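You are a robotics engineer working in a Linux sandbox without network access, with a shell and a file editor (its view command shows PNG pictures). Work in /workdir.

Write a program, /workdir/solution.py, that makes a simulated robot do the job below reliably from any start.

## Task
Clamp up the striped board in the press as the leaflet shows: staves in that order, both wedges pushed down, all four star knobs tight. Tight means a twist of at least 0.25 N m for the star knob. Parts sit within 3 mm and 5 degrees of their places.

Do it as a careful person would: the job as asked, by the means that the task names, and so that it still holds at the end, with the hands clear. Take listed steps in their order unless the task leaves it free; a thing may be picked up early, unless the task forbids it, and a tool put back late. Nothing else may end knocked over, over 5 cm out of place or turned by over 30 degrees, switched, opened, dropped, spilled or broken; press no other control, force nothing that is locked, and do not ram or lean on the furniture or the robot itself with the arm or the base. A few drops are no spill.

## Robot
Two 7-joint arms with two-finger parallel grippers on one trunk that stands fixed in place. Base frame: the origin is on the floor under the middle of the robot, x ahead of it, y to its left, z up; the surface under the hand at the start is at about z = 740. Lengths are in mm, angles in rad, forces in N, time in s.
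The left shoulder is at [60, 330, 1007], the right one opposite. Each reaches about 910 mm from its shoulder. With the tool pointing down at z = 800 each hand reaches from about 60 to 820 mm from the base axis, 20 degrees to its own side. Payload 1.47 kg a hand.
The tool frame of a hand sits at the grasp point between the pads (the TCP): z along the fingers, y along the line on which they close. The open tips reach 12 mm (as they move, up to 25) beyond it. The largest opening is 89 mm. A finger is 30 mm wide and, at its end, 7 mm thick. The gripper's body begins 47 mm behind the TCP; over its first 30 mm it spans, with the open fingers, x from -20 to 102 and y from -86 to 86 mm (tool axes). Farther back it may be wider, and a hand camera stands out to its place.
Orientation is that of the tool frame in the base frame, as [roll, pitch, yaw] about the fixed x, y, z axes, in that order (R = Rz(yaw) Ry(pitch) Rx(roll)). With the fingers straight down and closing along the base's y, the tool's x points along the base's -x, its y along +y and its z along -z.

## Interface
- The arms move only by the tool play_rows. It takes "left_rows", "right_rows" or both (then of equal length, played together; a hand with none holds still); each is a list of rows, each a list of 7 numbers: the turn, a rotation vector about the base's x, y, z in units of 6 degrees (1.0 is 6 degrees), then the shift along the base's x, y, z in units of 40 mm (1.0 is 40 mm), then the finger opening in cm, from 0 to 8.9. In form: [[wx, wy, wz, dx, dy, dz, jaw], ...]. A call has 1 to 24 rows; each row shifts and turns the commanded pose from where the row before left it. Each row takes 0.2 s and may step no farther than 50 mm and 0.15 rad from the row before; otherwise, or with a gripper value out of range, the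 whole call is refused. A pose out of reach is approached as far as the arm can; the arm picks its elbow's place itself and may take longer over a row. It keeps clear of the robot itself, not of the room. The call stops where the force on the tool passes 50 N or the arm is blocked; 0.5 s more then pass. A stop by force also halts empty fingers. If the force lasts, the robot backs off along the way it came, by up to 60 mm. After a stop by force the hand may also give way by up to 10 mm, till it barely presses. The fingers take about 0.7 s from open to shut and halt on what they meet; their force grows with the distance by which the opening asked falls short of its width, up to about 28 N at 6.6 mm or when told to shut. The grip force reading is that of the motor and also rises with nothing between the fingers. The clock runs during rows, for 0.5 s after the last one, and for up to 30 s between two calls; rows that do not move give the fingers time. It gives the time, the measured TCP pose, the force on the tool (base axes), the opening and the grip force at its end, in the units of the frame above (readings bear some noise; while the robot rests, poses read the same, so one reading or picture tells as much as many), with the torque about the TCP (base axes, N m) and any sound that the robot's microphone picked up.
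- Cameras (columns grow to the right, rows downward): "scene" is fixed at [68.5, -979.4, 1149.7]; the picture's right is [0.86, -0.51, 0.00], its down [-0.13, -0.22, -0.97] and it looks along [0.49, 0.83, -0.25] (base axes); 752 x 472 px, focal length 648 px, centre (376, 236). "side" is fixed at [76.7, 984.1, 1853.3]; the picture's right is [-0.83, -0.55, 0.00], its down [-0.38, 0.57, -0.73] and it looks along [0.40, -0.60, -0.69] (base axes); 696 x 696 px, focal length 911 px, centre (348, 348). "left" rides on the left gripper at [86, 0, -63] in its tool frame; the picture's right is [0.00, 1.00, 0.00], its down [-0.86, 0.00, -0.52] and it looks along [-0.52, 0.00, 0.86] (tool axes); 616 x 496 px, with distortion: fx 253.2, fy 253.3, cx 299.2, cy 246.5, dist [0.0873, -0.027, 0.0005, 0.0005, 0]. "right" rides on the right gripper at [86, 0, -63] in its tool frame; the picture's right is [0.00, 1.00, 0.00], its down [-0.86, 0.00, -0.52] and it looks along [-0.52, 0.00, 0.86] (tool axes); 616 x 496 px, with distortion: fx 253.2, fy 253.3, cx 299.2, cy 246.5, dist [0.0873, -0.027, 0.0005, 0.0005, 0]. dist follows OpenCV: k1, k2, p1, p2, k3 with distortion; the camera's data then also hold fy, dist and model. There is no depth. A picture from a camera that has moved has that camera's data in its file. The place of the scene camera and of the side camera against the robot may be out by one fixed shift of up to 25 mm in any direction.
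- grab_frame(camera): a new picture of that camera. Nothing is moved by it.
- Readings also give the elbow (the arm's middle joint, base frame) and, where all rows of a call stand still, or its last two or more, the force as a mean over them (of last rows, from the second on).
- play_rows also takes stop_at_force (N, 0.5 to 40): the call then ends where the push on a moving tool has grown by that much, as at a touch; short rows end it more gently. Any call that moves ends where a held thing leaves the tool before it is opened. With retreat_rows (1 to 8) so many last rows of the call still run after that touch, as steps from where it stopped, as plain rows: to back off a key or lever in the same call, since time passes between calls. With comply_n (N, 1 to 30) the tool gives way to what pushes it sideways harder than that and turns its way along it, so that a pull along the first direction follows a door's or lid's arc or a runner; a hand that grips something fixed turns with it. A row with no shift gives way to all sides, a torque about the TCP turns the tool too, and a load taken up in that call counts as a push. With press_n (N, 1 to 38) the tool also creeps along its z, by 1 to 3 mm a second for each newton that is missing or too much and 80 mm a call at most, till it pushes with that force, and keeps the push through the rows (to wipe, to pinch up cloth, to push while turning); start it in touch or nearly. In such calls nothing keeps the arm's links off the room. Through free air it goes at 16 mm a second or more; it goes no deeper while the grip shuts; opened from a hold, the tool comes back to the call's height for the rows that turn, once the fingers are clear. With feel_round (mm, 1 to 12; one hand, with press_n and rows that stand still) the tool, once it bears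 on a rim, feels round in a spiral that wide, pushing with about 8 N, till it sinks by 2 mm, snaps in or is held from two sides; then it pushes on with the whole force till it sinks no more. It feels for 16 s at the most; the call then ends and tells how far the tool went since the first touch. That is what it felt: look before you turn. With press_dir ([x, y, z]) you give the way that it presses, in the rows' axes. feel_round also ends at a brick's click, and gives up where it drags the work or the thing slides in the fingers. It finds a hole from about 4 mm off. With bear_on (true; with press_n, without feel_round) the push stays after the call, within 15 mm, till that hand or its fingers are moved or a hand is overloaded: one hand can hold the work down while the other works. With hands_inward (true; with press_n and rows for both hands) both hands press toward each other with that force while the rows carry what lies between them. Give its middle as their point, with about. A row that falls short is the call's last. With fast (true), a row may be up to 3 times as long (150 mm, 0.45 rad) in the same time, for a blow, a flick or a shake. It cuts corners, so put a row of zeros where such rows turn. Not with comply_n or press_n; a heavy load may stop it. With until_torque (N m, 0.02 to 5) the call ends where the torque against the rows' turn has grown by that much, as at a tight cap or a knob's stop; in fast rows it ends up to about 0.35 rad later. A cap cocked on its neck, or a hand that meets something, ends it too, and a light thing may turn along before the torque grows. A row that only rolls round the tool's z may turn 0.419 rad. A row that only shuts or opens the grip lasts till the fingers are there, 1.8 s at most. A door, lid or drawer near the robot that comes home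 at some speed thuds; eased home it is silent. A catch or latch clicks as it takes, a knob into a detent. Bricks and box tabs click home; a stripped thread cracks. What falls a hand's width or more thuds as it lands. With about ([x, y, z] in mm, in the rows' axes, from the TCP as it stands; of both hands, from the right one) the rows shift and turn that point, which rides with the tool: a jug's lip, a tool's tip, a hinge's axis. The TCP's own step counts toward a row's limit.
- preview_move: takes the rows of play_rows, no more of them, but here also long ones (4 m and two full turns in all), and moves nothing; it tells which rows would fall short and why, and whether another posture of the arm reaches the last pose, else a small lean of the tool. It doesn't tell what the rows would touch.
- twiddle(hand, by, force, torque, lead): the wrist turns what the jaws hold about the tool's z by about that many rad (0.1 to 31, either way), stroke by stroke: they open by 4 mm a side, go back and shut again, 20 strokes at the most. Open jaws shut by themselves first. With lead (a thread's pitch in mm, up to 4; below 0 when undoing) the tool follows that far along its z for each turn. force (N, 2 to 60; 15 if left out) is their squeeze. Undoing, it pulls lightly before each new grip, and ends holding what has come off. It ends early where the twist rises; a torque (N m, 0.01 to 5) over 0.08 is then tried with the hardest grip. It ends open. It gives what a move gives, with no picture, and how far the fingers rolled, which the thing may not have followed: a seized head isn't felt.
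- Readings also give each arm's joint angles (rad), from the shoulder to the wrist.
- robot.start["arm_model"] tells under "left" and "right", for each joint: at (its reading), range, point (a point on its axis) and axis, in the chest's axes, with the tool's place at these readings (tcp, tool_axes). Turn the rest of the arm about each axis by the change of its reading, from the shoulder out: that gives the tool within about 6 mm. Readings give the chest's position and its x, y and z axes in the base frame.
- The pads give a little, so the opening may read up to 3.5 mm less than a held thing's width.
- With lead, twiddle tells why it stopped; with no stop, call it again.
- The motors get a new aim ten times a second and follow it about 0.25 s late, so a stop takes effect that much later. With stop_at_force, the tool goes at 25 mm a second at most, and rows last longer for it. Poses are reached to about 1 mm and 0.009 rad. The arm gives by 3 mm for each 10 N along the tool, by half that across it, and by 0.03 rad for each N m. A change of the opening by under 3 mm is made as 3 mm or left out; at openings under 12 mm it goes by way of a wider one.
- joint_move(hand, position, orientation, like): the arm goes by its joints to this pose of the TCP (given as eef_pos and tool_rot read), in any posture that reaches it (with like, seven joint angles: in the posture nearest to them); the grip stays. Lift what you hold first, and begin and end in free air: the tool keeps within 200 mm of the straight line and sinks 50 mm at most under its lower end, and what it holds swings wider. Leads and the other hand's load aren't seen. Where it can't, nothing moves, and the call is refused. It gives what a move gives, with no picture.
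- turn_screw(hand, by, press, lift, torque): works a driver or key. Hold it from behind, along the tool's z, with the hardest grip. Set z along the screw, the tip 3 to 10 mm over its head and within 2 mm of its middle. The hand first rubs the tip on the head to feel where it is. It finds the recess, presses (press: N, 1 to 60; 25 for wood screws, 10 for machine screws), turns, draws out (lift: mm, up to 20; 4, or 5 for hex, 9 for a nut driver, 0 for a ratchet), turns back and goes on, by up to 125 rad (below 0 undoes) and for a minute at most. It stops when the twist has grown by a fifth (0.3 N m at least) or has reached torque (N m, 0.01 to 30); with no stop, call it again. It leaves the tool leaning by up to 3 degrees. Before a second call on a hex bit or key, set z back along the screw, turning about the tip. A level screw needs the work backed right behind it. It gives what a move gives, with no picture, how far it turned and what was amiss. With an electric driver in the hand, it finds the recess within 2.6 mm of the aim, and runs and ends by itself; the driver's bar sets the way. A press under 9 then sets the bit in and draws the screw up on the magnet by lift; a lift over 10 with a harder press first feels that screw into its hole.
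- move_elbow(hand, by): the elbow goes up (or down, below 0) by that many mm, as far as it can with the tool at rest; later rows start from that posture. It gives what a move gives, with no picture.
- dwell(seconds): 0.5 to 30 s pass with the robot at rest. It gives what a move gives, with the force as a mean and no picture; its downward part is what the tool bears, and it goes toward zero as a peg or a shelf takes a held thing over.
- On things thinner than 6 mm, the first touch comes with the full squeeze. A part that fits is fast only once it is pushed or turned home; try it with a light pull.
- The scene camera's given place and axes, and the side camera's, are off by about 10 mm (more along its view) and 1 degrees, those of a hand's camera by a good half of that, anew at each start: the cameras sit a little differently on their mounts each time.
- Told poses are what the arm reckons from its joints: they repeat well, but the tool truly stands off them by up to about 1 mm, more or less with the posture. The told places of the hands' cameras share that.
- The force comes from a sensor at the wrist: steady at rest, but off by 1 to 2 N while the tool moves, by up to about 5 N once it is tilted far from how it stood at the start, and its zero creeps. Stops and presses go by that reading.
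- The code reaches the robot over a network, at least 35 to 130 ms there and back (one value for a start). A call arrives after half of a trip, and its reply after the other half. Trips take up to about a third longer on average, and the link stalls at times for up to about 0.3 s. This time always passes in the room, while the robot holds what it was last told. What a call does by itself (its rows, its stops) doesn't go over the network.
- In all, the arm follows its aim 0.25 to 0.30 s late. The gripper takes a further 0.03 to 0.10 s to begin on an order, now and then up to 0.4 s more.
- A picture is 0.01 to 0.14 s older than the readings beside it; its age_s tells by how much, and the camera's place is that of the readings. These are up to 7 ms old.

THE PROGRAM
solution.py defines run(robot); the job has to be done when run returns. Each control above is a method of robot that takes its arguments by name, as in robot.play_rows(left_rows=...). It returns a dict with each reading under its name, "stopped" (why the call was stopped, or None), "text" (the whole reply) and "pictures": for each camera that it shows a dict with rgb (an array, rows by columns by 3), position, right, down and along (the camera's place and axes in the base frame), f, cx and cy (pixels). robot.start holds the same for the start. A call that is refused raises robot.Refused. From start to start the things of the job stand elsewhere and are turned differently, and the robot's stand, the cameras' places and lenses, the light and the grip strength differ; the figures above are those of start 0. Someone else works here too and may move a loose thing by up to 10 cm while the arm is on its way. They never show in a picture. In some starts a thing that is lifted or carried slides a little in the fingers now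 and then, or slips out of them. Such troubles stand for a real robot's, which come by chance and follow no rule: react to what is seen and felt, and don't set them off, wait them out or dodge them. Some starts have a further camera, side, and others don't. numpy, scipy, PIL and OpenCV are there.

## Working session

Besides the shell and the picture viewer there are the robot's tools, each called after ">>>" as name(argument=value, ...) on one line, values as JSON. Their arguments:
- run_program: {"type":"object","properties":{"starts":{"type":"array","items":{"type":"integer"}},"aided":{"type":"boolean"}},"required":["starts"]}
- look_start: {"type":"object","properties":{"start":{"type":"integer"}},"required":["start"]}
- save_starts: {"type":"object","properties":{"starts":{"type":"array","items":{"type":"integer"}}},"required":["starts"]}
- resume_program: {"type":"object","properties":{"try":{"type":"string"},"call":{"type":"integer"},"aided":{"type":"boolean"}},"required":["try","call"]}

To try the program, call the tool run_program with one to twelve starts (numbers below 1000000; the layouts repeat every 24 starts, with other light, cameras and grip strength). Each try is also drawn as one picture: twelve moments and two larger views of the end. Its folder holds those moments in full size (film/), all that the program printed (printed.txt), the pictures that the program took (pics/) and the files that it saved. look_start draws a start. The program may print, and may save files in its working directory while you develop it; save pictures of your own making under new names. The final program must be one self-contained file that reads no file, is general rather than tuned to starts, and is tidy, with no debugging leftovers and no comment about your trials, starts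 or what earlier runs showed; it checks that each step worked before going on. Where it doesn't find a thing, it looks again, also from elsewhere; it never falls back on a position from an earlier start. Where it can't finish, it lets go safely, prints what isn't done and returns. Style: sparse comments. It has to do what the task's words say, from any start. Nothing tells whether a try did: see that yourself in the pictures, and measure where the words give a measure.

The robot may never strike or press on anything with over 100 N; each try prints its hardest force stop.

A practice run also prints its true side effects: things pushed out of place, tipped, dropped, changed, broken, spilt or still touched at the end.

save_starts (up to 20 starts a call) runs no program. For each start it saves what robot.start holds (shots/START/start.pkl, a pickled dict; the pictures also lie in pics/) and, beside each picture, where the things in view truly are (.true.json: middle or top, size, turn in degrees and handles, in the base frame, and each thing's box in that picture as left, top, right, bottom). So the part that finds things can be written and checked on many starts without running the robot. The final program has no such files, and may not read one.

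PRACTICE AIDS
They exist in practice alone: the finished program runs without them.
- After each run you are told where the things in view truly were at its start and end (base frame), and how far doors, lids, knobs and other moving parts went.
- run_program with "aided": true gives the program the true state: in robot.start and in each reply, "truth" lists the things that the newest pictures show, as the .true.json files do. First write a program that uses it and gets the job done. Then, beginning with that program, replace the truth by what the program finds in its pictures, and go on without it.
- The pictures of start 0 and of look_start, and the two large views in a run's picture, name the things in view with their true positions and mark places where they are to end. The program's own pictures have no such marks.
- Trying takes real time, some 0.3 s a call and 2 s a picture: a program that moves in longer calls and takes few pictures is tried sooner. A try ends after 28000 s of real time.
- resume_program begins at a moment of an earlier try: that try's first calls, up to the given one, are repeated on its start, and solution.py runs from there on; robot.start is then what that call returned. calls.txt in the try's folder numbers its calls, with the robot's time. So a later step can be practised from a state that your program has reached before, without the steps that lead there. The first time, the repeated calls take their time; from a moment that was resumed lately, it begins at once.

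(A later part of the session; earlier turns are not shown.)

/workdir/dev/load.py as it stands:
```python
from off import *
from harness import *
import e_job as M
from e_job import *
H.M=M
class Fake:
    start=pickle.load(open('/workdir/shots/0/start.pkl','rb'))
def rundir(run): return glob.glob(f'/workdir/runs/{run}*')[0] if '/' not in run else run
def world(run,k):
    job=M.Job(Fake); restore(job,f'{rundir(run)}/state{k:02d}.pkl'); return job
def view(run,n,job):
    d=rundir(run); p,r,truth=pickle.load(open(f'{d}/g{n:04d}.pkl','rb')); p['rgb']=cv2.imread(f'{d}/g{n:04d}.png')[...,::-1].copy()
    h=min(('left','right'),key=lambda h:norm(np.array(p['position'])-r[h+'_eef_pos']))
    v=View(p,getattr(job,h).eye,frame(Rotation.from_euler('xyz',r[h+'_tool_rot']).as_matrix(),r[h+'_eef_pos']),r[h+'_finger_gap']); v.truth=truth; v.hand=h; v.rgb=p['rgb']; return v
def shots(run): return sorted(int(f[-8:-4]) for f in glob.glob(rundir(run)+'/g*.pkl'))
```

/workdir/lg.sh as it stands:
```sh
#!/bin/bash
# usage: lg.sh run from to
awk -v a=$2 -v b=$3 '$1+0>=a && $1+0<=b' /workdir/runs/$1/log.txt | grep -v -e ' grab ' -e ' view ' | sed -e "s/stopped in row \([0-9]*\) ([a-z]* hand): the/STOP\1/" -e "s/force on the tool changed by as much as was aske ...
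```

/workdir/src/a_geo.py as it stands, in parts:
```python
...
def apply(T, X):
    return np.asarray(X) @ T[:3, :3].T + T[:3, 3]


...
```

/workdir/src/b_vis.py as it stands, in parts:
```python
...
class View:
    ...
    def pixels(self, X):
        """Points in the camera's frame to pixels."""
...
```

View /workdir/start0/pics/000_side.png

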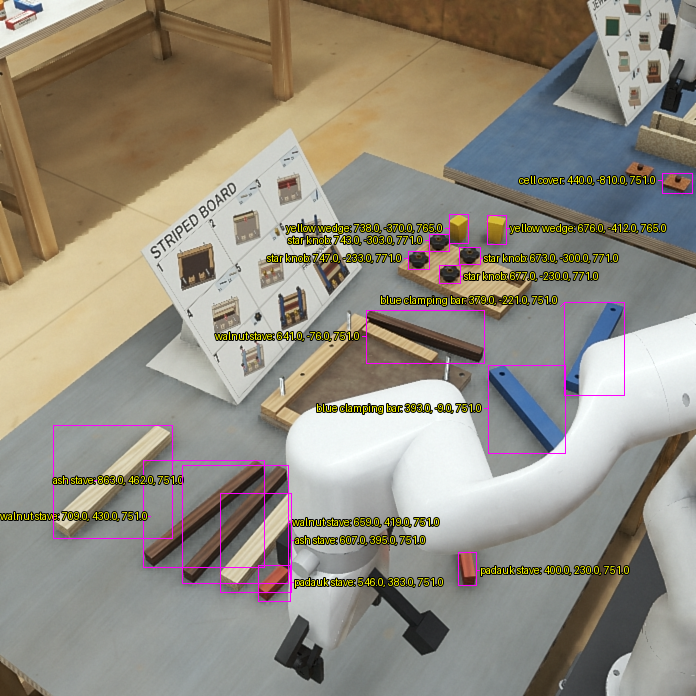

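```bash
cd /workdir; ./lg.sh 014_start16 378 700 | head -150
```

```text
 378 0.0 STEP 13 put on a front knob
 378 0.0 plan right knob True 0.22 <709.5 -289.9 771.0 | 0.0 0.0 29.3> <709.5 -289.9 788.2 y109.3 t0.0> 58.00 <549.8 -45.3 828.0 | 0.0 0.0 0.1>
 378 0.0 travel left 970.00 0 <410.0 610.0 970.0 y34.4 t0.0>
 379 576.1 . l 4 <670.5 144.4 968.4 y0.1 t0.0> F [ 0.5 0.3 -0.6] T -0.03 0.08 0.00 g 42.3 
 380 579.9 . l 15 <410.3 610.2 968.6 y34.4 t0.1> F [ 0.3 -0.2 -0.1] T 0.05 0.04 0.00 g 88.8 
 380 579.9 travel right 970.00 0 <709.5 -289.9 885.2 y109.3 t0.0>
 381 585.5 . r 24 <709.7 -289.8 885.0 y109.3 t0.1> F [ 0. 0.2 -0.4] T -0.03 0.00 0.02 g 88.8 
 382 586.4 . r 1 <709.8 -289.9 885.5 y109.3 t0.1> F [ 0. 0.4 -0.4] T -0.05 0.00 0.02 g 88.8 
 383 586.4 update holder 0.81 <696.7 -324.0 750.0 | 0.0 0.0 0.2> [-1.1 0.1 0. ]
 383 586.4 update knob 0.80 <708.9 -289.2 771.0 | 0.0 0.0 30.9> [-0.6 0.7 0. ]
 383 586.4 update knob 0.79 <779.1 -289.1 771.0 | 0.0 0.0 28.6> [-0.4 0.7 0. ]
 383 586.4 update knob 0.74 <709.0 -359.1 771.0 | 0.0 0.0 28.7> [ 1.4 -3.3 0. ]
 384 587.7 . r 2 <710.2 -289.4 838.4 y109.3 t0.1> F [-0.2 0.7 0. ] T -0.11 -0.03 0.01 g 57.5 
 385 588.8 . r 2 <709.3 -289.1 821.2 y109.3 t0.1> F [-0.5 0.5 -0.6] T -0.08 -0.06 0.01 g 57.5 
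 386 589.6 . r 1 <709.3 -289.4 822.8 y109.3 t0.1> F [-0.3 0.2 -0.6] T -0.02 -0.04 0.02 g 57.5 
 386 589.6 settle [-0.4 0.2 -0.6 -0.2 -0.1 -0.1] [-0.3 -0.1 0.8 -0.1 -0.1 -0.1]
 387 591.6 . r 7 <710.1 -289.7 788.3 y109.3 t0.1> F [-0.1 0.5 -0.5] T -0.08 -0.02 0.03 g 57.5 {'saf': 7} 
 388 593.5 . r 1 <710.0 -289.6 788.4 y109.3 t0.1> F [-0.2 0.3 -0.5] T -0.05 -0.02 0.03 g 36.8 
 388 593.5 gap 36.80 38.00
 389 594.7 . r 3 <709.3 -289.3 818.7 y109.3 t0.1> F [-0.5 0.1 -0.4] T -0.03 -0.06 0.01 g 36.8 
 389 594.7 travel right 859.40 0 <550.3 -45.8 859.4 y138.5 t0.1>
 390 595.9 . r 2 <709.2 -289.8 859.2 y109.3 t0.1> F [0.1 0.4 0. ] T -0.07 0.02 0.02 g 36.8 
 391 598.3 . r 9 <550.6 -45.9 858.8 y138.6 t0.5> F [-0.2 0.5 -0.9] T -0.06 -0.03 0.01 g 36.8 
 392 599.2 . r 1 <550.9 -46.3 858.7 y138.5 t0.5> F [-0.2 0. -0.8] T -0.01 -0.03 0.01 g 36.8 
 393 599.2 hold 0.71 <-0.5 -1.1 -0.0 | 0.0 0.0 2.2> 0.79 <-0.3 -0.4 0.2 | 1.9 -0.4 -0.0> 
 393 599.2 local press 0.88 316.81 <-0.2 0.2 0.0 | 0.0 0.0 0.0>
 394 600.3 . r 1 <550.8 -44.9 850.2 y138.5 t0.5> F [-0.4 0.6 -0.5] T -0.08 -0.06 0.03 g 36.8 
 395 601.1 . r 1 <548.8 -45.0 849.8 y138.6 t0.3> F [-0.1 0.7 -0.3] T -0.10 -0.03 0.02 g 36.8 
 396 602.0 . r 1 <549.0 -45.0 849.9 y138.5 t0.3> F [ 0.1 0.5 -0.5] T -0.07 0.00 0.02 g 36.8 
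 397 602.8 . r 1 <550.0 -44.4 850.9 y138.5 t0.5> F [ 0.1 0.3 -0.9] T -0.05 0.02 0.01 g 36.8 
 397 602.8 settle [-0.6 -0.2 -0.5 -0.1 -0.6 0.1] [-0.6 0.7 0.8 0.1 0.3 0. ]
 398 606.0 . r 13 <549.7 -45.5 837.7 y138.5 t0.4> F [ 1. -2.1 -0.1] T -0.08 0.01 0.01 g 36.3 {'saf': 4} STOP13 force; the commanded pose now lies on the row's line, as far along as the tool 
 398 606.0 lower [ 0.3 -0.9 2.3]
 398 606.0 started <-181.0 -95.7 80.3 | 0.2 0.2 62.2>
 399 607.0 . r 1 <549.9 -44.2 837.6 y138.5 t0.4> F [-0.5 0.2 -0.6] T -0.02 -0.08 0.02 g 48.3 
 400 608.3 . r 3 <549.6 -44.8 882.1 y138.5 t0.4> F [-0.2 0.1 -0.6] T -0.03 -0.03 0.02 g 48.3 
 401 609.1 . r 1 <549.6 -44.8 882.2 y138.5 t0.4> F [-0.3 0.2 -0.5] T -0.03 -0.04 0.02 g 48.3 
 402 609.1 knob 0.67 <-180.6 -96.3 78.9 | 0.0 0.0 1.2> 0.57 <-181.2 -94.8 80.3 | 0.0 0.0 0.5> [[549.0, -45.0, 820.0]]
 402 609.1 height None
 402 609.1 STEP 14 run it down
 402 609.1 arc right 55 <549.6 -45.1 841.5 y165.2 t0.0> <549.6 -45.1 841.5 y-104.8 t0.0>
 402 609.1 travel right 882.70 0 <549.6 -45.1 881.5 y165.2 t0.0>
 403 611.4 . r 6 <549.5 -43.5 881.7 y165.4 t0.1> F [-0.1 0.8 -0.3] T -0.13 -0.03 0.01 g 48.3 
 404 612.2 . r 1 <549.4 -43.8 871.1 y165.3 t0.1> F [-0.3 0.4 -0.7] T -0.06 -0.05 0.01 g 48.3 
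 405 613.1 . r 1 <549.9 -44.7 872.0 y165.3 t0.1> F [-0.3 0. -0.7] T -0.01 -0.04 0.02 g 48.3 
 405 613.1 settle [-0.3 -0.4 -0.5 -0.2 0. -0.2] [ 0.2 -1. 0.3 -0.1 0. -0.1]
 406 615.0 . r 6 <549.4 -44.5 841.0 y165.3 t0.1> F [-0.5 0.6 -0.2] T -0.09 -0.07 0.02 g 48.3 {'saf': 6} 
 407 615.8 . r 1 <549.5 -44.5 841.5 y165.3 t0.1> F [-0.2 0.6 -0.1] T -0.09 -0.03 0.02 g 48.3 
 408 616.8 . r 1 <549.5 -45.6 841.8 y165.3 t0.0> F [-1.5 -1.6 0.7] T -0.17 0.00 0.01 g 36.1 
 409 621.3 . r 19 <549.4 -45.2 840.5 y-104.7 t0.1> F [-1.2 -0.5 1.6] T -0.03 -0.04 0.04 g 36.1 {'fast': True, 'until_torque': 0.3} 
 409 621.3 stroke 0.75 None
 410 622.3 . r 1 <549.9 -44.7 839.7 y-104.7 t0.1> F [ 0. 0.3 -0.6] T -0.06 0.01 0.01 g 50.4 
 411 625.8 . r 14 <549.7 -45.2 841.2 y165.2 t0.2> F [ 0. 0.7 -0.4] T -0.11 0.01 0.01 g 50.4 {'fast': True} 
 412 626.6 . r 1 <549.7 -45.3 840.2 y165.0 t0.2> F [-0.2 0.5 -0.4] T -0.08 -0.03 0.02 g 50.4 
 413 627.9 . r 1 <549.7 -45.6 840.4 y165.5 t0.3> F [-1. -1. 0.5] T -0.11 -0.04 0.02 g 36.1 
 414 632.4 . r 19 <549.3 -45.1 839.3 y-104.7 t0.1> F [-0.7 -0.5 2.2] T -0.08 -0.04 0.02 g 36.1 {'fast': True, 'until_torque': 0.3} 
 414 632.4 stroke 1.50 None
 415 633.5 . r 1 <549.4 -45.1 838.3 y-104.7 t0.1> F [ 0.1 0.4 -0.2] T -0.06 0.01 0.02 g 50.4 
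 416 636.9 . r 14 <549.9 -44.7 839.9 y165.5 t0.1> F [-0.4 0.4 -0.4] T -0.06 -0.09 0.03 g 50.4 {'fast': True} 
 417 637.8 . r 1 <550.1 -44.8 838.9 y165.3 t0.2> F [-0.2 0.7 -0.1] T -0.09 -0.03 0.02 g 50.4 
 418 639.0 . r 1 <549.9 -45.5 839.0 y165.3 t0.1> F [-1.2 -1.4 0.3] T -0.14 -0.03 0.01 g 36.1 
 419 643.5 . r 19 <549.6 -44.9 838.1 y-104.7 t0.0> F [-0.4 -0.3 2.2] T -0.11 -0.02 0.02 g 36.1 {'fast': True, 'until_torque': 0.3} 
 419 643.5 stroke 2.25 None
 420 644.5 . r 1 <549.3 -45.0 836.9 y-104.7 t0.0> F [ 0.1 0.4 -0.3] T -0.06 0.01 0.02 g 50.4 
 421 648.0 . r 14 <549.8 -45.3 838.7 y165.6 t0.1> F [-0.3 0.6 -0.3] T -0.09 -0.05 0.02 g 50.4 {'fast': True} 
 422 648.8 . r 1 <549.6 -45.0 837.7 y165.4 t0.1> F [-0.3 0.6 -0.2] T -0.10 -0.05 0.02 g 50.4 
 423 649.8 . r 1 <549.4 -45.5 837.7 y165.4 t0.1> F [-1.4 -1.4 0.5] T -0.07 -0.07 0.04 g 36.1 
 424 654.3 . r 19 <549.5 -45.0 836.7 y-104.7 t0.0> F [-1.2 -0.7 2.3] T -0.09 -0.11 0.04 g 36.1 {'fast': True, 'until_torque': 0.3} 
 424 654.3 stroke 3.00 None
 425 655.7 . r 1 <549.4 -45.1 835.6 y-104.7 t0.0> F [-0.4 0.3 -0.3] T -0.05 -0.04 0.02 g 50.4 
 426 659.3 . r 14 <549.9 -45.8 837.4 y165.5 t0.4> F [-0.4 0.9 -0.2] T -0.14 -0.07 0.01 g 50.4 {'fast': True} 
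 427 660.1 . r 1 <549.7 -45.4 836.6 y165.4 t0.3> F [-0.5 0.7 -0.3] T -0.12 -0.08 0.03 g 50.4 
 428 661.7 . r 1 <550.3 -46.0 836.7 y165.3 t0.3> F [ 1.3 -1.4 -0.2] T -0.11 -0.02 0.05 g 36.1 
 429 666.2 . r 19 <549.7 -44.5 835.7 y-104.7 t0.1> F [-1.5 0.9 2.5] T -0.10 -0.10 0.02 g 36.1 {'fast': True, 'until_torque': 0.3} 
 429 666.2 stroke 3.75 None
 430 667.4 . r 1 <549.5 -44.6 834.6 y-104.7 t0.1> F [-0.3 0.3 -0.3] T -0.05 -0.04 0.02 g 50.4 
 431 670.8 . r 14 <549.9 -44.8 836.2 y165.3 t0.1> F [-0.4 0.8 -0.1] T -0.13 -0.07 0.03 g 50.4 {'fast': True} 
 432 671.6 . r 1 <549.9 -44.6 834.8 y165.1 t0.2> F [-0.1 0.6 0. ] T -0.10 -0.01 0.02 g 50.4 
 433 672.9 . r 1 <549.4 -45.4 834.8 y165.0 t0.3> F [-1.6 -2. 0.1] T -0.08 -0.05 0.01 g 36.1 
 434 677.3 . r 19 <549.5 -45.1 833.7 y-104.8 t0.2> F [-2.7 -2.3 0.4] T 0.03 -0.13 0.04 g 36.1 {'fast': True, 'until_torque': 0.3} 
 434 677.3 stroke 4.50 None
 435 678.4 . r 1 <549.5 -45.0 833.7 y-104.9 t0.2> F [-0.4 0.3 -0.3] T -0.04 -0.05 0.02 g 49.9 
 436 681.8 . r 14 <550.4 -45.7 835.1 y165.4 t0.6> F [-0.1 1. -0.1] T -0.14 0.01 0.03 g 50.4 {'fast': True} 
 437 682.7 . r 1 <549.9 -44.9 833.8 y165.4 t0.6> F [-0.3 0.3 -0.1] T -0.04 -0.05 0.02 g 50.4 
 438 684.1 . r 1 <550.0 -45.5 833.8 y165.4 t0.6> F [-0.9 -1.3 0.2] T -0.10 0.01 0.01 g 36.1 
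 439 687.8 . r 15 <549.1 -45.3 833.1 y-49.9 t0.3> F [-2.4 -2.7 0.3] T 0.23 -0.17 0.06 g 36.1 {'fast': True, 'until_torque': 0.3} 
 439 687.8 stroke 5.10 None
 440 688.8 . r 1 <550.2 -44.5 833.1 y-49.9 t0.3> F [ 0.3 0.5 -0.3] T -0.09 0.05 0.02 g 49.9 
 441 690.2 . r 3 <550.1 -45.4 878.1 y-49.9 t0.3> F [-0.3 0.4 0.1] T -0.08 -0.05 0.03 g 50.4 
 442 691.1 . r 1 <549.9 -45.3 877.6 y-49.9 t0.3> F [-0.1 0.5 0. ] T -0.07 -0.03 0.02 g 50.4 
 443 691.1 knob 0.85 <-181.8 -94.2 72.5 | 0.0 0.0 25.0> 0.85 <-181.2 -94.8 73.6 | 0.0 0.0 25.3> [[549.0, -45.0, 814.0]]
 443 691.1 STEP 15 put on a back knob
 443 691.1 plan right knob True 1.75 <779.1 -289.1 771.0 | 0.0 0.0 28.6> <775.8 -289.6 790.8 y8.6 t12.0> 58.00 <745.8 -44.8 828.0 | 0.0 0.0 0.1>
 443 691.1 travel right 887.01 0 <768.6 -290.6 887.0 y8.6 t12.0>
 444 694.5 . r 11 <768.7 -290.1 883.9 y8.5 t12.4> F [-0.7 0.2 0.1] T -0.03 -0.12 0.00 g 88.8 
 445 695.4 . r 1 <768.6 -290.0 884.0 y8.4 t12.5> F [-0.8 0.1 -0.1] T -0.04 -0.14 0.00 g 88.8 
 446 695.4 update holder 0.84 <697.2 -324.6 750.0 | 0.0 0.0 0.1> [ 0.5 -0.6 0. ]
 446 695.4 update knob 0.83 <779.4 -289.5 771.0 | 0.0 0.0 30.1> [ 0.2 -0.4 0. ]
 446 695.4 update knob 0.79 <709.3 -359.9 771.0 | 0.0 0.0 29.5> [ 0.3 -0.8 0. ]
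 447 696.7 . r 2 <776.0 -289.4 838.4 y9.0 t12.5> F [-0.5 0.6 0. ] T -0.10 -0.10 -0.01 g 58.0 
 448 697.7 . r 2 <775.8 -289.4 821.8 y8.9 t12.4> F [-0.8 0.5 -0.2] T -0.10 -0.14 0.00 g 58.0 
 449 698.6 . r 1 <776.1 -290.1 823.8 y8.5 t12.0> F [-0.5 0.4 -0.2] T -0.07 -0.10 0.01 g 58.0 
 450 699.4 . r 1 <775.9 -289.0 825.2 y8.5 t12.0> F [-0.7 0.4 -0.3] T -0.06 -0.13 0.00 g 58.0 
 451 700.3 . r 1 <776.3 -290.3 824.9 y8.5 t12.0> F [-0.4 0.5 -0.1] T -0.10 -0.08 -0.01 g 58.0 
 451 700.3 settle [-0.2 0.3 -0.1 0.1 0.1 0.2] [ 0.3 -0.9 2.7 -0. 0.6 -0.2]
 452 702.3 . r 7 <776.2 -289.6 790.5 y8.5 t12.0> F [-0.7 0.5 -0.4] T -0.08 -0.12 0.01 g 58.0 {'saf': 7} 
 453 703.9 . r 1 <776.2 -289.6 790.4 y8.5 t12.0> F [-0.8 0.4 -0.5] T -0.07 -0.14 0.01 g 36.8 
 453 703.9 gap 36.80 38.00
 454 705.1 . r 3 <775.7 -289.9 820.2 y8.5 t12.0> F [-0.7 -0.1 -0.5] T 0.02 -0.12 0.00 g 36.8 
 454 705.1 travel right 861.40 0 <743.0 -46.3 861.4 y28.6 t12.0>
 455 706.2 . r 2 <776.1 -290.1 858.7 y8.5 t12.0> F [-0.7 0.4 -0.6] T -0.06 -0.11 0.01 g 36.8 
 456 708.6 . r 8 <742.2 -45.5 858.2 y28.8 t12.5> F [-0.6 0.1 -0.6] T -0.01 -0.12 0.00 g 36.8 
 457 709.4 . r 1 <742.3 -45.8 858.3 y28.8 t12.5> F [-0.9 0. -0.5] T 0.00 -0.16 0.00 g 36.8 
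 458 709.4 hold 0.74 <-0.4 0.3 0.0 | 0.0 0.0 59.3> 0.76 <-0.5 0.3 -0.6 | -0.4 -0.9 -0.0> 
 458 709.4 local press 0.92 237.72 <-0.2 -0.1 0.0 | 0.0 0.0 0.1>
 459 710.5 . r 1 <743.1 -45.8 850.2 y28.8 t12.6> F [-0.7 0.3 -0.3] T -0.05 -0.12 0.00 g 36.8 
 460 711.4 . r 1 <743.6 -46.3 850.5 y28.8 t12.1> F [-0.5 0.1 -0.1] T -0.03 -0.08 0.01 g 36.8 
 461 712.2 . r 1 <743.5 -46.2 852.6 y28.8 t12.1> F [-1. 0.2 -0.5] T -0.05 -0.17 -0.02 g 36.8 
 461 712.2 settle [-0. -0.1 -0.2 0. 0.1 -0.1] [ 0.2 -0.4 2.9 -0.5 0.7 -0.2]
 462 715.4 . r 13 <742.9 -46.9 839.9 y28.8 t12.0> F [-0.6 -0.1 -0.1] T -0.17 -0.11 -0.03 g 36.8 {'saf': 4} STOP13 force; the commanded pose now lies on the row's line, as far along as the to
 462 715.4 lower [-0.6 -0.6 2.5]
 462 715.4 started <14.4 -95.7 80.5 | 0.1 0.0 109.4>
 463 716.4 . r 1 <743.9 -46.5 839.7 y28.8 t12.0> F [-0.6 0.2 0.2] T -0.05 -0.09 0.01 g 48.8 
 464 717.7 . r 3 <742.9 -46.2 884.6 y28.8 t12.0> F [-1. 0.3 -0.9] T -0.04 -0.18 -0.02 g 48.8 
 465 718.5 . r 1 <742.9 -45.7 885.1 y28.8 t12.0> F [-1. 0.4 -0.4] T -0.04 -0.17 -0.01 g 48.8 
 466 718.5 knob 0.74 <14.5 -95.6 80.2 | 0.0 0.0 49.0> 0.73 <15.0 -95.1 81.5 | 0.0 0.0 50.1> [[549.0, -45.0, 814.0], [745.0, -45.0, 820.0]]
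 466 718.5 height None
 466 718.5 STEP 16 tighten it
 466 718.5 arc right 25 <745.3 -48.9 843.2 y82.6 t16.0> <742.6 -42.5 843.2 y-37.4 t16.0>
 466 718.5 travel right 884.90 0 <745.3 -48.9 883.2 y82.6 t16.0>
 467 721.6 . r 10 <746.0 -48.9 883.4 y82.6 t16.1> F [-0.5 0.5 -0.4] T -0.08 -0.09 -0.01 g 48.8 
 468 722.4 . r 1 <746.1 -48.2 873.7 y82.6 t16.1> F [-0.4 0.6 -0.6] T -0.05 -0.06 0.00 g 48.8 
 469 723.3 . r 1 <745.4 -48.7 872.9 y82.6 t16.0> F [-0.5 0.4 -0.6] T -0.03 -0.08 0.00 g 48.8 
 469 723.3 settle [-0.1 -0.2 0.3 0. 0.1 0.1] [-0.7 -0.5 -0.4 -0.1 0.1 0.1]
 470 725.1 . r 6 <745.1 -48.9 843.1 y82.6 t16.0> F [-0.3 0.6 0. ] T -0.09 -0.07 0.00 g 48.8 {'saf': 6} 
 471 726.0 . r 1 <745.1 -49.0 842.9 y82.6 t16.0> F [-0.5 0.5 -0.3] T -0.06 -0.09 -0.01 g 48.8 
 472 727.2 . r 1 <745.1 -49.0 843.0 y82.6 t16.0> F [-0.4 0.5 0.1] T -0.07 -0.09 -0.02 g 37.5 
 473 732.8 . r 24 <742.7 -43.3 842.5 y-37.3 t16.0> F [ 1.1 -1.4 -0.4] T -0.02 -0.21 0.07 g 37.5 {'until_torque': 0.3} 
 473 732.8 stroke 0.33 None
 474 733.9 . r 1 <742.1 -42.3 842.5 y-37.3 t15.9> F [-0.7 0.5 -0.5] T -0.10 -0.15 0.02 g 50.4 
 475 736.0 . r 7 <745.1 -49.3 843.6 y82.7 t16.0> F [-0.1 0.6 -0.2] T -0.09 -0.04 0.00 g 50.4 {'fast': True} 
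 476 736.8 . r 1 <745.3 -49.0 843.3 y82.7 t16.0> F [-0.3 0.4 -0.5] T -0.04 -0.05 0.00 g 50.4 
 477 738.1 . r 1 <745.1 -49.0 843.4 y82.6 t16.0> F [-1. 0.4 -0.3] T -0.05 -0.01 -0.01 g 37.5 
 478 743.5 . r 24 <742.7 -43.4 843.2 y-37.4 t16.1> F [-0.9 1. -0.1] T -0.10 -0.09 0.02 g 37.5 {'until_torque': 0.3} 
 478 743.5 stroke 0.67 None
 479 744.6 . r 1 <742.9 -43.3 843.3 y-37.4 t16.0> F [-1.1 0.4 0. ] T -0.07 -0.18 0.03 g 50.4 
 480 746.6 . r 7 <745.5 -49.2 843.6 y82.5 t16.2> F [-0.2 0.3 -0.1] T -0.06 -0.06 -0.01 g 50.4 {'fast': True} 
 481 747.4 . r 1 <745.5 -49.1 843.0 y82.5 t16.1> F [-0.5 0.7 -0.5] T -0.10 -0.08 0.00 g 50.4 
 482 748.7 . r 1 <745.2 -49.0 843.1 y82.5 t16.2> F [-2.5 1.9 -0.4] T -0.06 -0.06 -0.01 g 37.5 
 483 754.2 . r 24 <743.3 -43.6 843.0 y-37.4 t16.1> F [-1.7 0.3 -0.3] T -0.07 -0.14 0.06 g 37.5 {'until_torque': 0.3} 
```

```bash
cd /workdir; ./lg.sh 014_start16 483 700 | awk 'NR<110' | cut -c1-150; sed -n 465,480p runs/014_start16/calls.txt | cut -c1-400
```

```text
 483 754.2 . r 24 <743.3 -43.6 843.0 y-37.4 t16.1> F [-1.7 0.3 -0.3] T -0.07 -0.14 0.06 g 37.5 {'until_torque': 0.3} 
 483 754.2 stroke 1.00 None
 484 755.2 . r 1 <742.9 -42.9 843.1 y-37.4 t16.1> F [-0.5 0.5 -0.3] T -0.09 -0.10 0.02 g 50.4 
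 485 757.3 . r 7 <745.6 -49.8 843.9 y82.5 t16.1> F [ 0. 0.7 -0.5] T -0.10 -0.02 0.02 g 50.4 {'fast': True} 
 486 758.1 . r 1 <745.6 -49.7 843.0 y82.9 t16.1> F [-0.5 0.3 -0.7] T -0.03 -0.08 0.00 g 50.4 
 487 759.4 . r 1 <745.2 -49.6 843.2 y82.9 t16.1> F [-0.3 0.6 -0.6] T -0.07 -0.08 -0.02 g 37.3 
 488 764.8 . r 24 <742.7 -43.2 842.8 y-37.2 t16.0> F [-2.7 2.5 -0.1] T 0.00 -0.09 0.07 g 37.3 {'until_torque': 0.3} 
 488 764.8 stroke 1.33 None
 489 765.8 . r 1 <743.0 -43.6 843.1 y-37.3 t16.0> F [-0.7 0.6 -0.3] T -0.12 -0.13 0.01 g 50.4 
 490 767.9 . r 7 <745.6 -50.8 843.5 y82.7 t16.2> F [-0.6 0.2 0. ] T -0.04 -0.10 -0.01 g 50.4 {'fast': True} 
 491 768.7 . r 1 <745.5 -50.7 843.5 y82.6 t16.2> F [-0.7 0.3 -0.4] T -0.04 -0.12 -0.02 g 50.4 
 492 770.0 . r 1 <745.2 -49.3 844.2 y82.6 t16.3> F [-3.4 0.2 1.5] T -0.08 -0.01 0.01 g 37.3 
 493 775.4 . r 24 <742.9 -43.2 843.9 y-37.3 t16.0> F [-3.6 3.1 2.3] T -0.03 -0.02 0.05 g 37.3 {'until_torque': 0.3} 
 493 775.4 stroke 1.67 None
 494 777.3 . r 1 <742.9 -43.4 843.7 y-37.3 t16.1> F [-1.1 0.5 0.1] T -0.08 -0.18 0.02 g 49.9 
 495 779.7 . r 7 <746.0 -50.6 843.9 y82.6 t16.0> F [-0.5 0.3 -0.6] T -0.02 -0.09 -0.01 g 49.9 {'fast': True} 
 496 780.5 . r 1 <745.9 -50.5 844.0 y82.6 t16.0> F [-0.4 0.3 -0.8] T -0.03 -0.07 -0.01 g 49.9 
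 497 781.8 . r 1 <745.2 -50.1 844.2 y82.7 t16.0> F [-5. -0.8 0.3] T -0.02 -0.13 0.00 g 37.3 
 498 787.2 . r 24 <742.4 -42.8 843.9 y-37.2 t16.2> F [-4.1 2.1 -0.2] T -0.01 -0.12 0.06 g 36.8 {'until_torque': 0.3} 
 498 787.2 stroke 2.00 None
 499 788.3 . r 1 <743.4 -44.4 843.7 y-37.2 t16.2> F [-0.7 0.3 -0.3] T -0.06 -0.13 0.03 g 49.9 
 500 790.4 . r 7 <745.9 -50.7 843.7 y82.9 t16.3> F [-0.7 0.5 -0.6] T -0.07 -0.13 -0.02 g 49.9 {'fast': True} 
 501 791.3 . r 1 <745.9 -50.6 844.5 y82.8 t16.3> F [-0.7 0.5 -0.5] T -0.07 -0.11 -0.02 g 49.9 
 502 792.5 . r 1 <744.9 -50.1 844.4 y82.8 t16.3> F [-3.2 0.5 0.2] T -0.01 0.00 0.01 g 36.8 
 503 797.9 . r 24 <742.5 -42.9 844.2 y-37.1 t16.5> F [-5.4 2.4 0.7] T 0.06 -0.05 0.07 g 36.3 {'until_torque': 0.3} 
 503 797.9 stroke 2.33 None
 504 799.8 . r 1 <742.5 -43.0 844.3 y-37.1 t16.5> F [-0.7 0.3 -0.3] T -0.07 -0.13 0.03 g 49.7 
 505 802.0 . r 7 <746.6 -51.1 845.4 y82.6 t16.3> F [-0.4 0.1 -0.3] T -0.02 -0.07 0.00 g 49.7 {'fast': True} 
 506 802.9 . r 1 <746.3 -50.9 843.9 y82.6 t16.3> F [-0.9 0.2 -0.1] T -0.05 -0.16 -0.04 g 49.7 
 507 804.1 . r 1 <745.1 -49.9 844.4 y82.7 t16.3> F [-3.4 0.3 0.7] T -0.02 0.00 0.01 g 36.3 
 508 809.5 . r 24 <742.4 -42.9 844.0 y-37.2 t16.0> F [-5.1 2.3 -0.2] T 0.13 -0.03 0.07 g 36.3 {'until_torque': 0.3} 
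 508 809.5 stroke 2.67 None
 509 811.0 . r 1 <742.5 -42.9 844.1 y-37.5 t16.0> F [-1.2 0.8 -0.3] T -0.13 -0.21 0.03 g 49.7 
 510 813.1 . r 7 <746.0 -51.1 844.8 y82.8 t16.4> F [-0.7 0.3 -0.5] T -0.04 -0.13 -0.03 g 49.7 {'fast': True} 
 511 813.9 . r 1 <746.0 -51.2 844.8 y82.6 t16.4> F [-0.7 0.3 -0.3] T -0.03 -0.12 -0.02 g 49.7 
 512 815.2 . r 1 <744.9 -51.1 844.8 y82.8 t16.4> F [-5.7 -0.9 0.6] T -0.05 -0.20 -0.02 g 36.3 
 513 820.7 . r 24 <741.6 -42.1 844.4 y-37.1 t16.1> F [-4.7 1.8 0.2] T 0.14 -0.05 0.06 g 36.3 {'until_torque': 0.3} 
 513 820.7 stroke 3.00 None
 514 822.2 . r 1 <741.6 -42.2 844.5 y-37.3 t16.0> F [-0.9 0.5 0.1] T -0.08 -0.17 0.03 g 49.7 
 515 824.2 . r 7 <746.1 -52.4 844.7 y82.8 t16.6> F [-0.5 0.5 -0.8] T -0.06 -0.10 -0.01 g 49.7 {'fast': True} 
 516 825.1 . r 1 <746.0 -52.1 844.7 y82.6 t16.6> F [-0.4 0.3 -0.6] T -0.03 -0.09 0.00 g 49.7 
 517 826.7 . r 1 <744.8 -51.0 844.9 y82.7 t16.6> F [-5. -1.1 0.6] T -0.04 -0.05 0.01 g 36.3 
 518 832.1 . r 24 <741.8 -42.2 844.6 y-37.0 t16.0> F [-6.4 2.1 0.3] T 0.01 -0.08 0.03 g 36.3 {'until_torque': 0.3} 
 518 832.1 stroke 3.33 None
 519 833.6 . r 1 <741.8 -42.2 844.7 y-37.0 t16.1> F [-1. 0.5 -0.6] T -0.11 -0.19 0.01 g 49.7 
 520 835.6 . r 7 <746.8 -52.1 845.5 y83.0 t16.3> F [-0.5 0.3 -0.5] T -0.03 -0.11 0.00 g 49.7 {'fast': True} 
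 521 836.5 . r 1 <746.7 -51.6 844.4 y82.9 t16.5> F [-0.5 0.3 -0.8] T -0.02 -0.10 -0.01 g 49.7 
 522 837.7 . r 1 <744.8 -51.1 844.3 y83.0 t16.3> F [-4.9 -0.1 0.7] T -0.08 0.00 0.01 g 36.3 
 523 843.1 . r 24 <741.4 -41.9 844.1 y-37.0 t16.2> F [-6.6 2.7 -0.3] T -0.02 -0.17 0.05 g 36.3 {'until_torque': 0.3} 
 523 843.1 stroke 3.67 None
 524 844.6 . r 1 <741.4 -41.8 844.2 y-37.1 t16.2> F [-1. 0.5 -0.8] T -0.10 -0.20 0.03 g 49.7 
 525 846.6 . r 7 <746.5 -52.1 845.3 y82.9 t16.5> F [-0.8 0.4 -0.6] T -0.04 -0.14 -0.01 g 49.7 {'fast': True} 
 526 847.5 . r 1 <746.6 -52.4 845.0 y82.7 t16.5> F [-0.8 0.5 -0.8] T -0.06 -0.14 -0.02 g 49.7 
 527 849.1 . r 1 <744.6 -51.8 845.2 y82.9 t16.4> F [-6.1 -1.4 0.7] T 0.00 -0.16 -0.02 g 36.3 
 528 854.5 . r 24 <741.0 -41.6 845.0 y-36.9 t16.0> F [-6.7 2.4 0.2] T 0.12 -0.11 0.07 g 36.3 {'until_torque': 0.3} 
 528 854.5 stroke 4.00 None
 529 856.0 . r 1 <740.9 -41.6 845.1 y-36.9 t16.0> F [-1.3 0.1 0.1] T -0.03 -0.20 0.06 g 49.7 
 530 858.0 . r 7 <746.7 -52.1 844.8 y82.9 t16.6> F [-0.5 0.3 -0.7] T -0.03 -0.10 0.00 g 49.7 {'fast': True} 
 531 858.9 . r 1 <746.7 -52.1 845.1 y82.7 t16.6> F [-0.5 0.5 -0.4] T -0.07 -0.09 -0.01 g 49.7 
 532 860.5 . r 1 <744.7 -52.0 845.5 y82.9 t16.8> F [-4.2 0.4 0.4] T -0.07 0.04 -0.01 g 36.3 
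 533 865.9 . r 24 <741.4 -41.6 845.1 y-37.0 t16.1> F [-6.5 3.3 -0.7] T 0.01 -0.09 0.06 g 36.3 {'until_torque': 0.3} 
 533 865.9 stroke 4.33 None
 534 867.4 . r 1 <741.4 -41.5 845.2 y-37.0 t16.1> F [-1. 0.4 -0.5] T -0.07 -0.18 0.03 g 49.7 
 535 869.4 . r 7 <746.7 -53.0 846.2 y82.8 t17.0> F [-0.7 0.6 -0.5] T -0.08 -0.13 -0.02 g 49.7 {'fast': True} 
 536 870.3 . r 1 <746.3 -53.0 845.8 y82.7 t16.9> F [-0.5 0.5 -1. ] T -0.04 -0.10 -0.03 g 49.7 
 537 871.9 . r 1 <744.7 -52.0 845.3 y82.9 t16.5> F [-6.6 -1.8 1.4] T 0.03 0.05 0.02 g 36.3 
 538 877.3 . r 24 <740.7 -41.4 844.9 y-37.0 t16.1> F [-7.3 4.1 0. ] T 0.03 -0.14 0.07 g 36.3 {'until_torque': 0.3} 
 538 877.3 stroke 4.67 None
 539 878.8 . r 1 <740.7 -41.4 844.9 y-37.1 t16.0> F [-1.2 0.5 -0.5] T -0.10 -0.22 0.03 g 49.7 
 540 880.8 . r 7 <747.1 -53.7 845.7 y82.8 t16.8> F [-0.5 0.6 -1. ] T -0.06 -0.08 -0.01 g 49.7 {'fast': True} 
 541 881.6 . r 1 <746.9 -53.0 846.0 y82.6 t16.8> F [-1. 0.3 -0.7] T -0.03 -0.17 -0.04 g 49.7 
 542 883.3 . r 1 <744.3 -52.3 845.9 y82.9 t16.9> F [-7.7 -1.1 1.1] T -0.12 -0.08 -0.03 g 36.3 
 543 888.7 . r 24 <740.8 -41.2 845.3 y-36.9 t16.4> F [-8.1 3. 0.4] T 0.18 -0.16 0.04 g 36.3 {'until_torque': 0.3} 
 543 888.7 stroke 5.00 None
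 544 890.2 . r 1 <740.7 -41.1 845.3 y-36.9 t16.6> F [-1.1 0.3 -0.3] T -0.07 -0.20 0.03 g 49.7 
 545 892.2 . r 7 <747.1 -53.5 846.7 y83.0 t16.9> F [-0.8 0.2 -0.1] T -0.03 -0.15 -0.02 g 49.7 {'fast': True} 
 546 893.1 . r 1 <746.9 -53.4 846.3 y82.9 t16.8> F [-0.6 0.2 -0.1] T -0.04 -0.11 0.00 g 49.7 
 547 894.1 . r 1 <744.5 -52.9 846.7 y83.2 t16.9> F [-8.1 -1.7 2.1] T -0.07 0.04 0.00 g 36.3 
 548 899.6 . r 24 <740.4 -40.8 846.1 y-36.6 t16.5> F [-8.8 4.5 1.9] T 0.06 0.00 0.02 g 36.3 {'until_torque': 0.3} 
 548 899.6 stroke 5.33 None
 549 901.0 . r 1 <740.3 -40.8 846.1 y-36.6 t16.4> F [-1. 0.9 -0.5] T -0.16 -0.16 0.01 g 49.7 
 550 903.1 . r 7 <746.7 -53.8 846.2 y82.8 t17.1> F [-0.4 0.4 -0.5] T -0.06 -0.09 -0.01 g 49.7 {'fast': True} 
 551 903.9 . r 1 <746.7 -53.8 846.2 y82.6 t17.0> F [-0.2 0.5 -0.6] T -0.06 -0.07 0.00 g 49.7 
 552 905.2 . r 1 <744.5 -53.0 846.4 y82.8 t16.9> F [-8.6 -2.1 1.2] T 0.04 -0.12 0.00 g 36.3 
 553 910.6 . r 24 <740.3 -41.0 846.0 y-36.7 t16.5> F [-10.4 4.5 0.7] T 0.16 -0.09 0.05 g 36.3 {'until_torque': 0.3} 
 553 910.6 stroke 5.67 None
 554 912.1 . r 1 <740.3 -41.0 846.0 y-36.7 t16.5> F [-1.2 0.3 -0.7] T -0.10 -0.22 0.04 g 49.7 
 555 914.1 . r 7 <747.5 -53.7 847.0 y82.8 t17.2> F [-0.6 0.8 -0.5] T -0.10 -0.12 -0.02 g 49.7 {'fast': True} 
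 556 914.9 . r 1 <747.5 -53.9 846.5 y82.6 t17.0> F [-0.6 0.3 -0.6] T -0.04 -0.12 -0.01 g 49.7 
 557 916.2 . r 1 <744.3 -52.5 846.2 y83.0 t17.1> F [-8.9 -0.9 0.7] T 0.01 -0.18 0.03 g 36.3 
 558 917.4 . r 3 <742.7 -52.0 846.0 y68.1 t16.9> F [-9. -1.2 1.3] T 0.14 0.04 0.04 g 36.3 {'until_torque': 0.3} 
 559 918.7 . r 3 <741.2 -51.1 846.0 y53.4 t16.6> F [-10.8 -0.8 2.4] T 0.08 -0.04 0.05 g 36.3 {'until_torque': 0.3} 
 560 919.9 . r 3 <740.0 -49.8 846.1 y38.2 t16.6> F [-10.1 0.5 2.1] T -0.08 0.04 0.04 g 36.3 {'until_torque': 0.3} 
 561 921.1 . r 3 <739.2 -48.2 846.1 y23.5 t16.6> F [-11.5 0.9 2.4] T -0.04 -0.04 0.02 g 36.3 {'until_torque': 0.3} 
 562 922.4 . r 3 <738.9 -46.3 845.8 y8.3 t16.5> F [-12.4 0.5 2.6] T 0.02 -0.03 0.07 g 36.3 {'until_torque': 0.3} 
 563 923.6 . r 3 <739.1 -44.4 845.9 y-6.8 t16.7> F [-10.6 3. 2. ] T -0.05 -0.06 0.02 g 36.3 {'until_torque': 0.3} 
 564 924.8 . r 3 <739.7 -42.7 845.9 y-21.7 t16.4> F [-7.6 4.4 1. ] T 0.07 -0.03 0.06 g 36.3 {'until_torque': 0.3} 
 565 926.1 . r 3 <740.5 -40.9 845.9 y-36.7 t16.7> F [-7.4 6. 0.6] T 0.16 -0.08 0.03 g 36.3 {'until_torque': 0.3} 
 565 926.1 stroke 6.00 None
 566 927.5 . r 1 <740.5 -40.9 845.8 y-36.6 t16.7> F [-1.2 -0.1 -0.5] T -0.02 -0.21 0.05 g 49.7 
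 567 929.5 . r 7 <747.5 -54.2 847.1 y82.9 t17.3> F [-1.1 0.2 -0.8] T -0.01 -0.18 -0.03 g 49.7 {'fast': True} 
 568 930.4 . r 1 <747.5 -54.4 846.7 y82.8 t17.3> F [-1.2 0.1 -0.7] T -0.01 -0.19 -0.03 g 49.7 
 569 932.2 . r 1 <744.4 -53.4 846.5 y83.0 t17.1> F [-8.9 -2. 1.3] T -0.03 -0.06 0.03 g 36.3 
 570 933.5 . r 3 <742.4 -52.8 846.4 y68.4 t17.1> F [-8. -0.2 1.4] T 0.00 0.13 0.08 g 36.3 {'until_torque': 0.3} 
 571 934.7 . r 3 <740.9 -51.6 846.3 y53.3 t16.7> F [-12.5 -1.7 2.2] T 0.05 0.05 0.15 g 36.3 {'until_torque': 0.3} 
 572 936.0 . r 3 <740.2 -49.8 846.5 y38.6 t16.4> F [-9.7 -0.2 1.8] T 0.01 0.00 0.31 g 36.3 {'until_torque': 0.3} 
 573 936.8 . r 1 <740.2 -49.7 846.5 y37.9 t16.5> F [-10.2 -0.7 1.9] T 0.07 -0.02 0.32 g 36.3 
 574 937.6 . r 1 <740.1 -49.6 846.5 y37.0 t16.5> F [-10. 0.1 2.1] T -0.07 0.01 0.34 g 36.3 
 575 938.5 . r 1 <740.0 -49.5 846.5 y36.2 t16.5> F [-10.2 0.3 2.2] T 0.04 0.05 0.36 g 36.3 
465 718.5 s play_rows
466 718.6 s grab_frame
467 721.6 s play_rows
468 722.4 s play_rows
469 723.3 s play_rows
470 725.1 s play_rows
471 726.0 s play_rows
472 727.2 s play_rows
473 732.8 s play_rows
474 733.9 s play_rows
475 736.0 s play_rows
476 736.8 s play_rows
477 738.1 s play_rows
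478 743.5 s play_rows
479 744.6 s play_rows
480 746.6 s play_rows
```

```bash
cd /workdir; ./lg.sh 014_start16 575 700 | cut -c1-170; ls runs/014_start16 | head -50
```

```text
 575 938.5 . r 1 <740.0 -49.5 846.5 y36.2 t16.5> F [-10.2 0.3 2.2] T 0.04 0.05 0.36 g 36.3 
 576 939.3 . r 1 <740.0 -49.4 846.5 y35.4 t16.7> F [-10.2 0.2 2. ] T 0.05 0.03 0.35 g 36.3 
 577 940.1 . r 1 <740.0 -49.3 846.5 y34.7 t16.7> F [-10.7 0. 2.2] T -0.04 -0.06 0.39 g 36.8 
 578 941.0 . r 1 <740.1 -49.2 846.1 y33.6 t16.8> F [-10.4 -0.9 1.7] T 0.06 -0.03 0.38 g 36.8 
 579 941.8 . r 1 <740.0 -49.1 846.1 y33.0 t16.8> F [-10.1 -0.4 1.9] T 0.06 -0.05 0.36 g 36.8 
 580 942.7 . r 1 <740.1 -49.0 846.1 y32.0 t16.8> F [-10.4 -0.4 2. ] T 0.06 -0.02 0.47 g 36.8 
 580 942.7 stroke 6.14 True
 581 944.1 . r 1 <740.1 -49.0 846.1 y31.9 t16.8> F [-1.4 -0.1 -0.6] T 0.01 -0.26 0.00 g 49.7 
 582 945.4 . r 3 <744.1 -51.9 891.0 y31.0 t17.4> F [-1.2 0.5 -1.1] T -0.07 -0.21 -0.03 g 49.7 
 583 946.2 . r 1 <744.3 -51.9 891.1 y31.0 t17.4> F [-1.3 0.4 -0.8] T -0.06 -0.23 -0.03 g 49.7 
 584 946.2 knob 0.79 <14.9 -95.6 72.7 | 0.0 0.0 -8.5> 0.76 <15.0 -95.1 73.5 | 0.0 0.0 -8.9> [[549.0, -45.0, 814.0], [745.0, -45.0, 813.0]]
 584 946.2 STEP 17 tighten the front knob
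 584 946.2 arc right 55 <549.6 -45.1 835.1 y165.2 t0.0> <549.6 -45.1 835.1 y-104.8 t0.0>
 584 946.2 travel right 880.18 0 <549.6 -45.1 875.1 y165.2 t0.0>
 585 951.5 . r 21 <552.5 -50.3 886.4 y165.5 t1.8> F [-0.9 0.6 -0.1] T -0.12 -0.15 0.01 g 49.7 
 585 951.5 TROUBLE the hand fell short
 585 951.5 STEP 17 tighten the front knob
 585 951.5 arc right 55 <549.6 -45.1 835.1 y165.2 t0.0> <549.6 -45.1 835.1 y-104.8 t0.0>
 585 951.5 travel right 875.11 0 <549.6 -45.1 875.1 y165.2 t0.0>
 586 952.9 . r 3 <552.5 -50.2 886.2 y165.5 t1.8> F [-0.8 0.6 -0.4] T -0.10 -0.14 0.02 g 49.7 
 586 952.9 TROUBLE the hand fell short
 586 952.9 STEP 17 tighten the front knob
 586 952.9 arc right 55 <549.6 -45.1 835.1 y165.2 t0.0> <549.6 -45.1 835.1 y-104.8 t0.0>
 586 952.9 travel right 875.11 0 <549.6 -45.1 875.1 y165.2 t0.0>
 587 954.2 . r 3 <552.5 -50.2 886.2 y165.5 t1.8> F [-0.8 0.5 -0.2] T -0.10 -0.14 0.02 g 49.7 
 587 954.2 TROUBLE the hand fell short
 587 954.2 STEP 17 tighten the front knob
 587 954.2 arc right 55 <549.6 -45.1 835.1 y165.2 t0.0> <549.6 -45.1 835.1 y-104.8 t0.0>
 587 954.2 travel right 875.11 0 <549.6 -45.1 875.1 y165.2 t0.0>
 588 955.6 . r 3 <552.5 -50.2 886.2 y165.5 t1.8> F [-0.6 0.5 -0.4] T -0.09 -0.11 0.02 g 49.7 
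 588 955.6 TROUBLE the hand fell short
calls.txt
film
film.png
g0383.pkl
g0383.png
g0393.pkl
g0393.png
g0402.pkl
g0402.png
g0443.pkl
g0443.png
g0446.pkl
g0446.png
g0458.pkl
g0458.png
g0466.pkl
g0466.png
g0584.pkl
g0584.png
log.txt
pics
printed.txt
solution.py
state13.pkl
state14.pkl
state15.pkl
state16.pkl
state17.pkl
v0383.jpg
v0393.jpg
v0402.jpg
v0443.jpg
v0446.jpg
v0458.jpg
v0466.jpg
v0584.jpg
```

```bash
cd /workdir; ls -t tmp | head -60; ls pics | head; nproc; free -m; df -h /workdir | tail -1
```

```text
l.txt
a.png
010_start16.png
010_start5.png
m.png
b.png
plans1.png
plans0.png
m2.png
left.png
z.png
side.png
a.txt
scene3.png
scene2.png
scene1.png
scene0.png
2
               total        used        free      shared  buff/cache   available
Mem:            3984         289        3766          13         105        3695
Swap:              0           0           0
/dev/vda        252G  2.0G   80G   3% /
```

```bash
cd /workdir; cat > dev/t_leaf.py <<'E'
from load import *
run='011_start16'; job=world(run,1)
L=[t for t in job.things if t.kind is LEAFLET][0]
best=[]
for n in shots(run)[:14]:
    v=view(run,n,job)
    s,t=np.meshgrid(np.linspace(210,-210,1050),np.linspace(1,0,815))
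    X=apply(L.pose,np.stack([190*t,s,265*t],-1)); C=apply(inv(v.pose),X); uv=v.pixels(C).astype(np.float32)
    ok=((uv>0)&(uv<(616,496))).all(-1)&(C[...,2]>10)
    best.append((ok.mean()**2/np.median(norm(C,axis=-1)),n,cv2.remap(v.rgb,uv,None,cv2.INTER_CUBIC)))
best.sort(key=lambda b:-b[0]); print([(round(b[0]*1000,2),b[1]) for b in best]); cv2.imwrite('/workdir/tmp/a.png',best[0][2][...,::-1])
E
cd dev; python t_leaf.py
```

```text
[(np.float64(0.09), 37), (np.float64(0.07), 10), (np.float64(0.06), 7), (np.float64(0.06), 24), (np.float64(0.04), 47), (np.float64(0.01), 33), (np.float64(0.01), 16), (np.float64(0.0), 30), (np.float64(0.0), 13), (np.float64(0.0), 4), (np.float64(0.0), 21), (np.float64(0.0), 27), (np.float64(0.0), 66), (np.float64(0.0), 70)]
```

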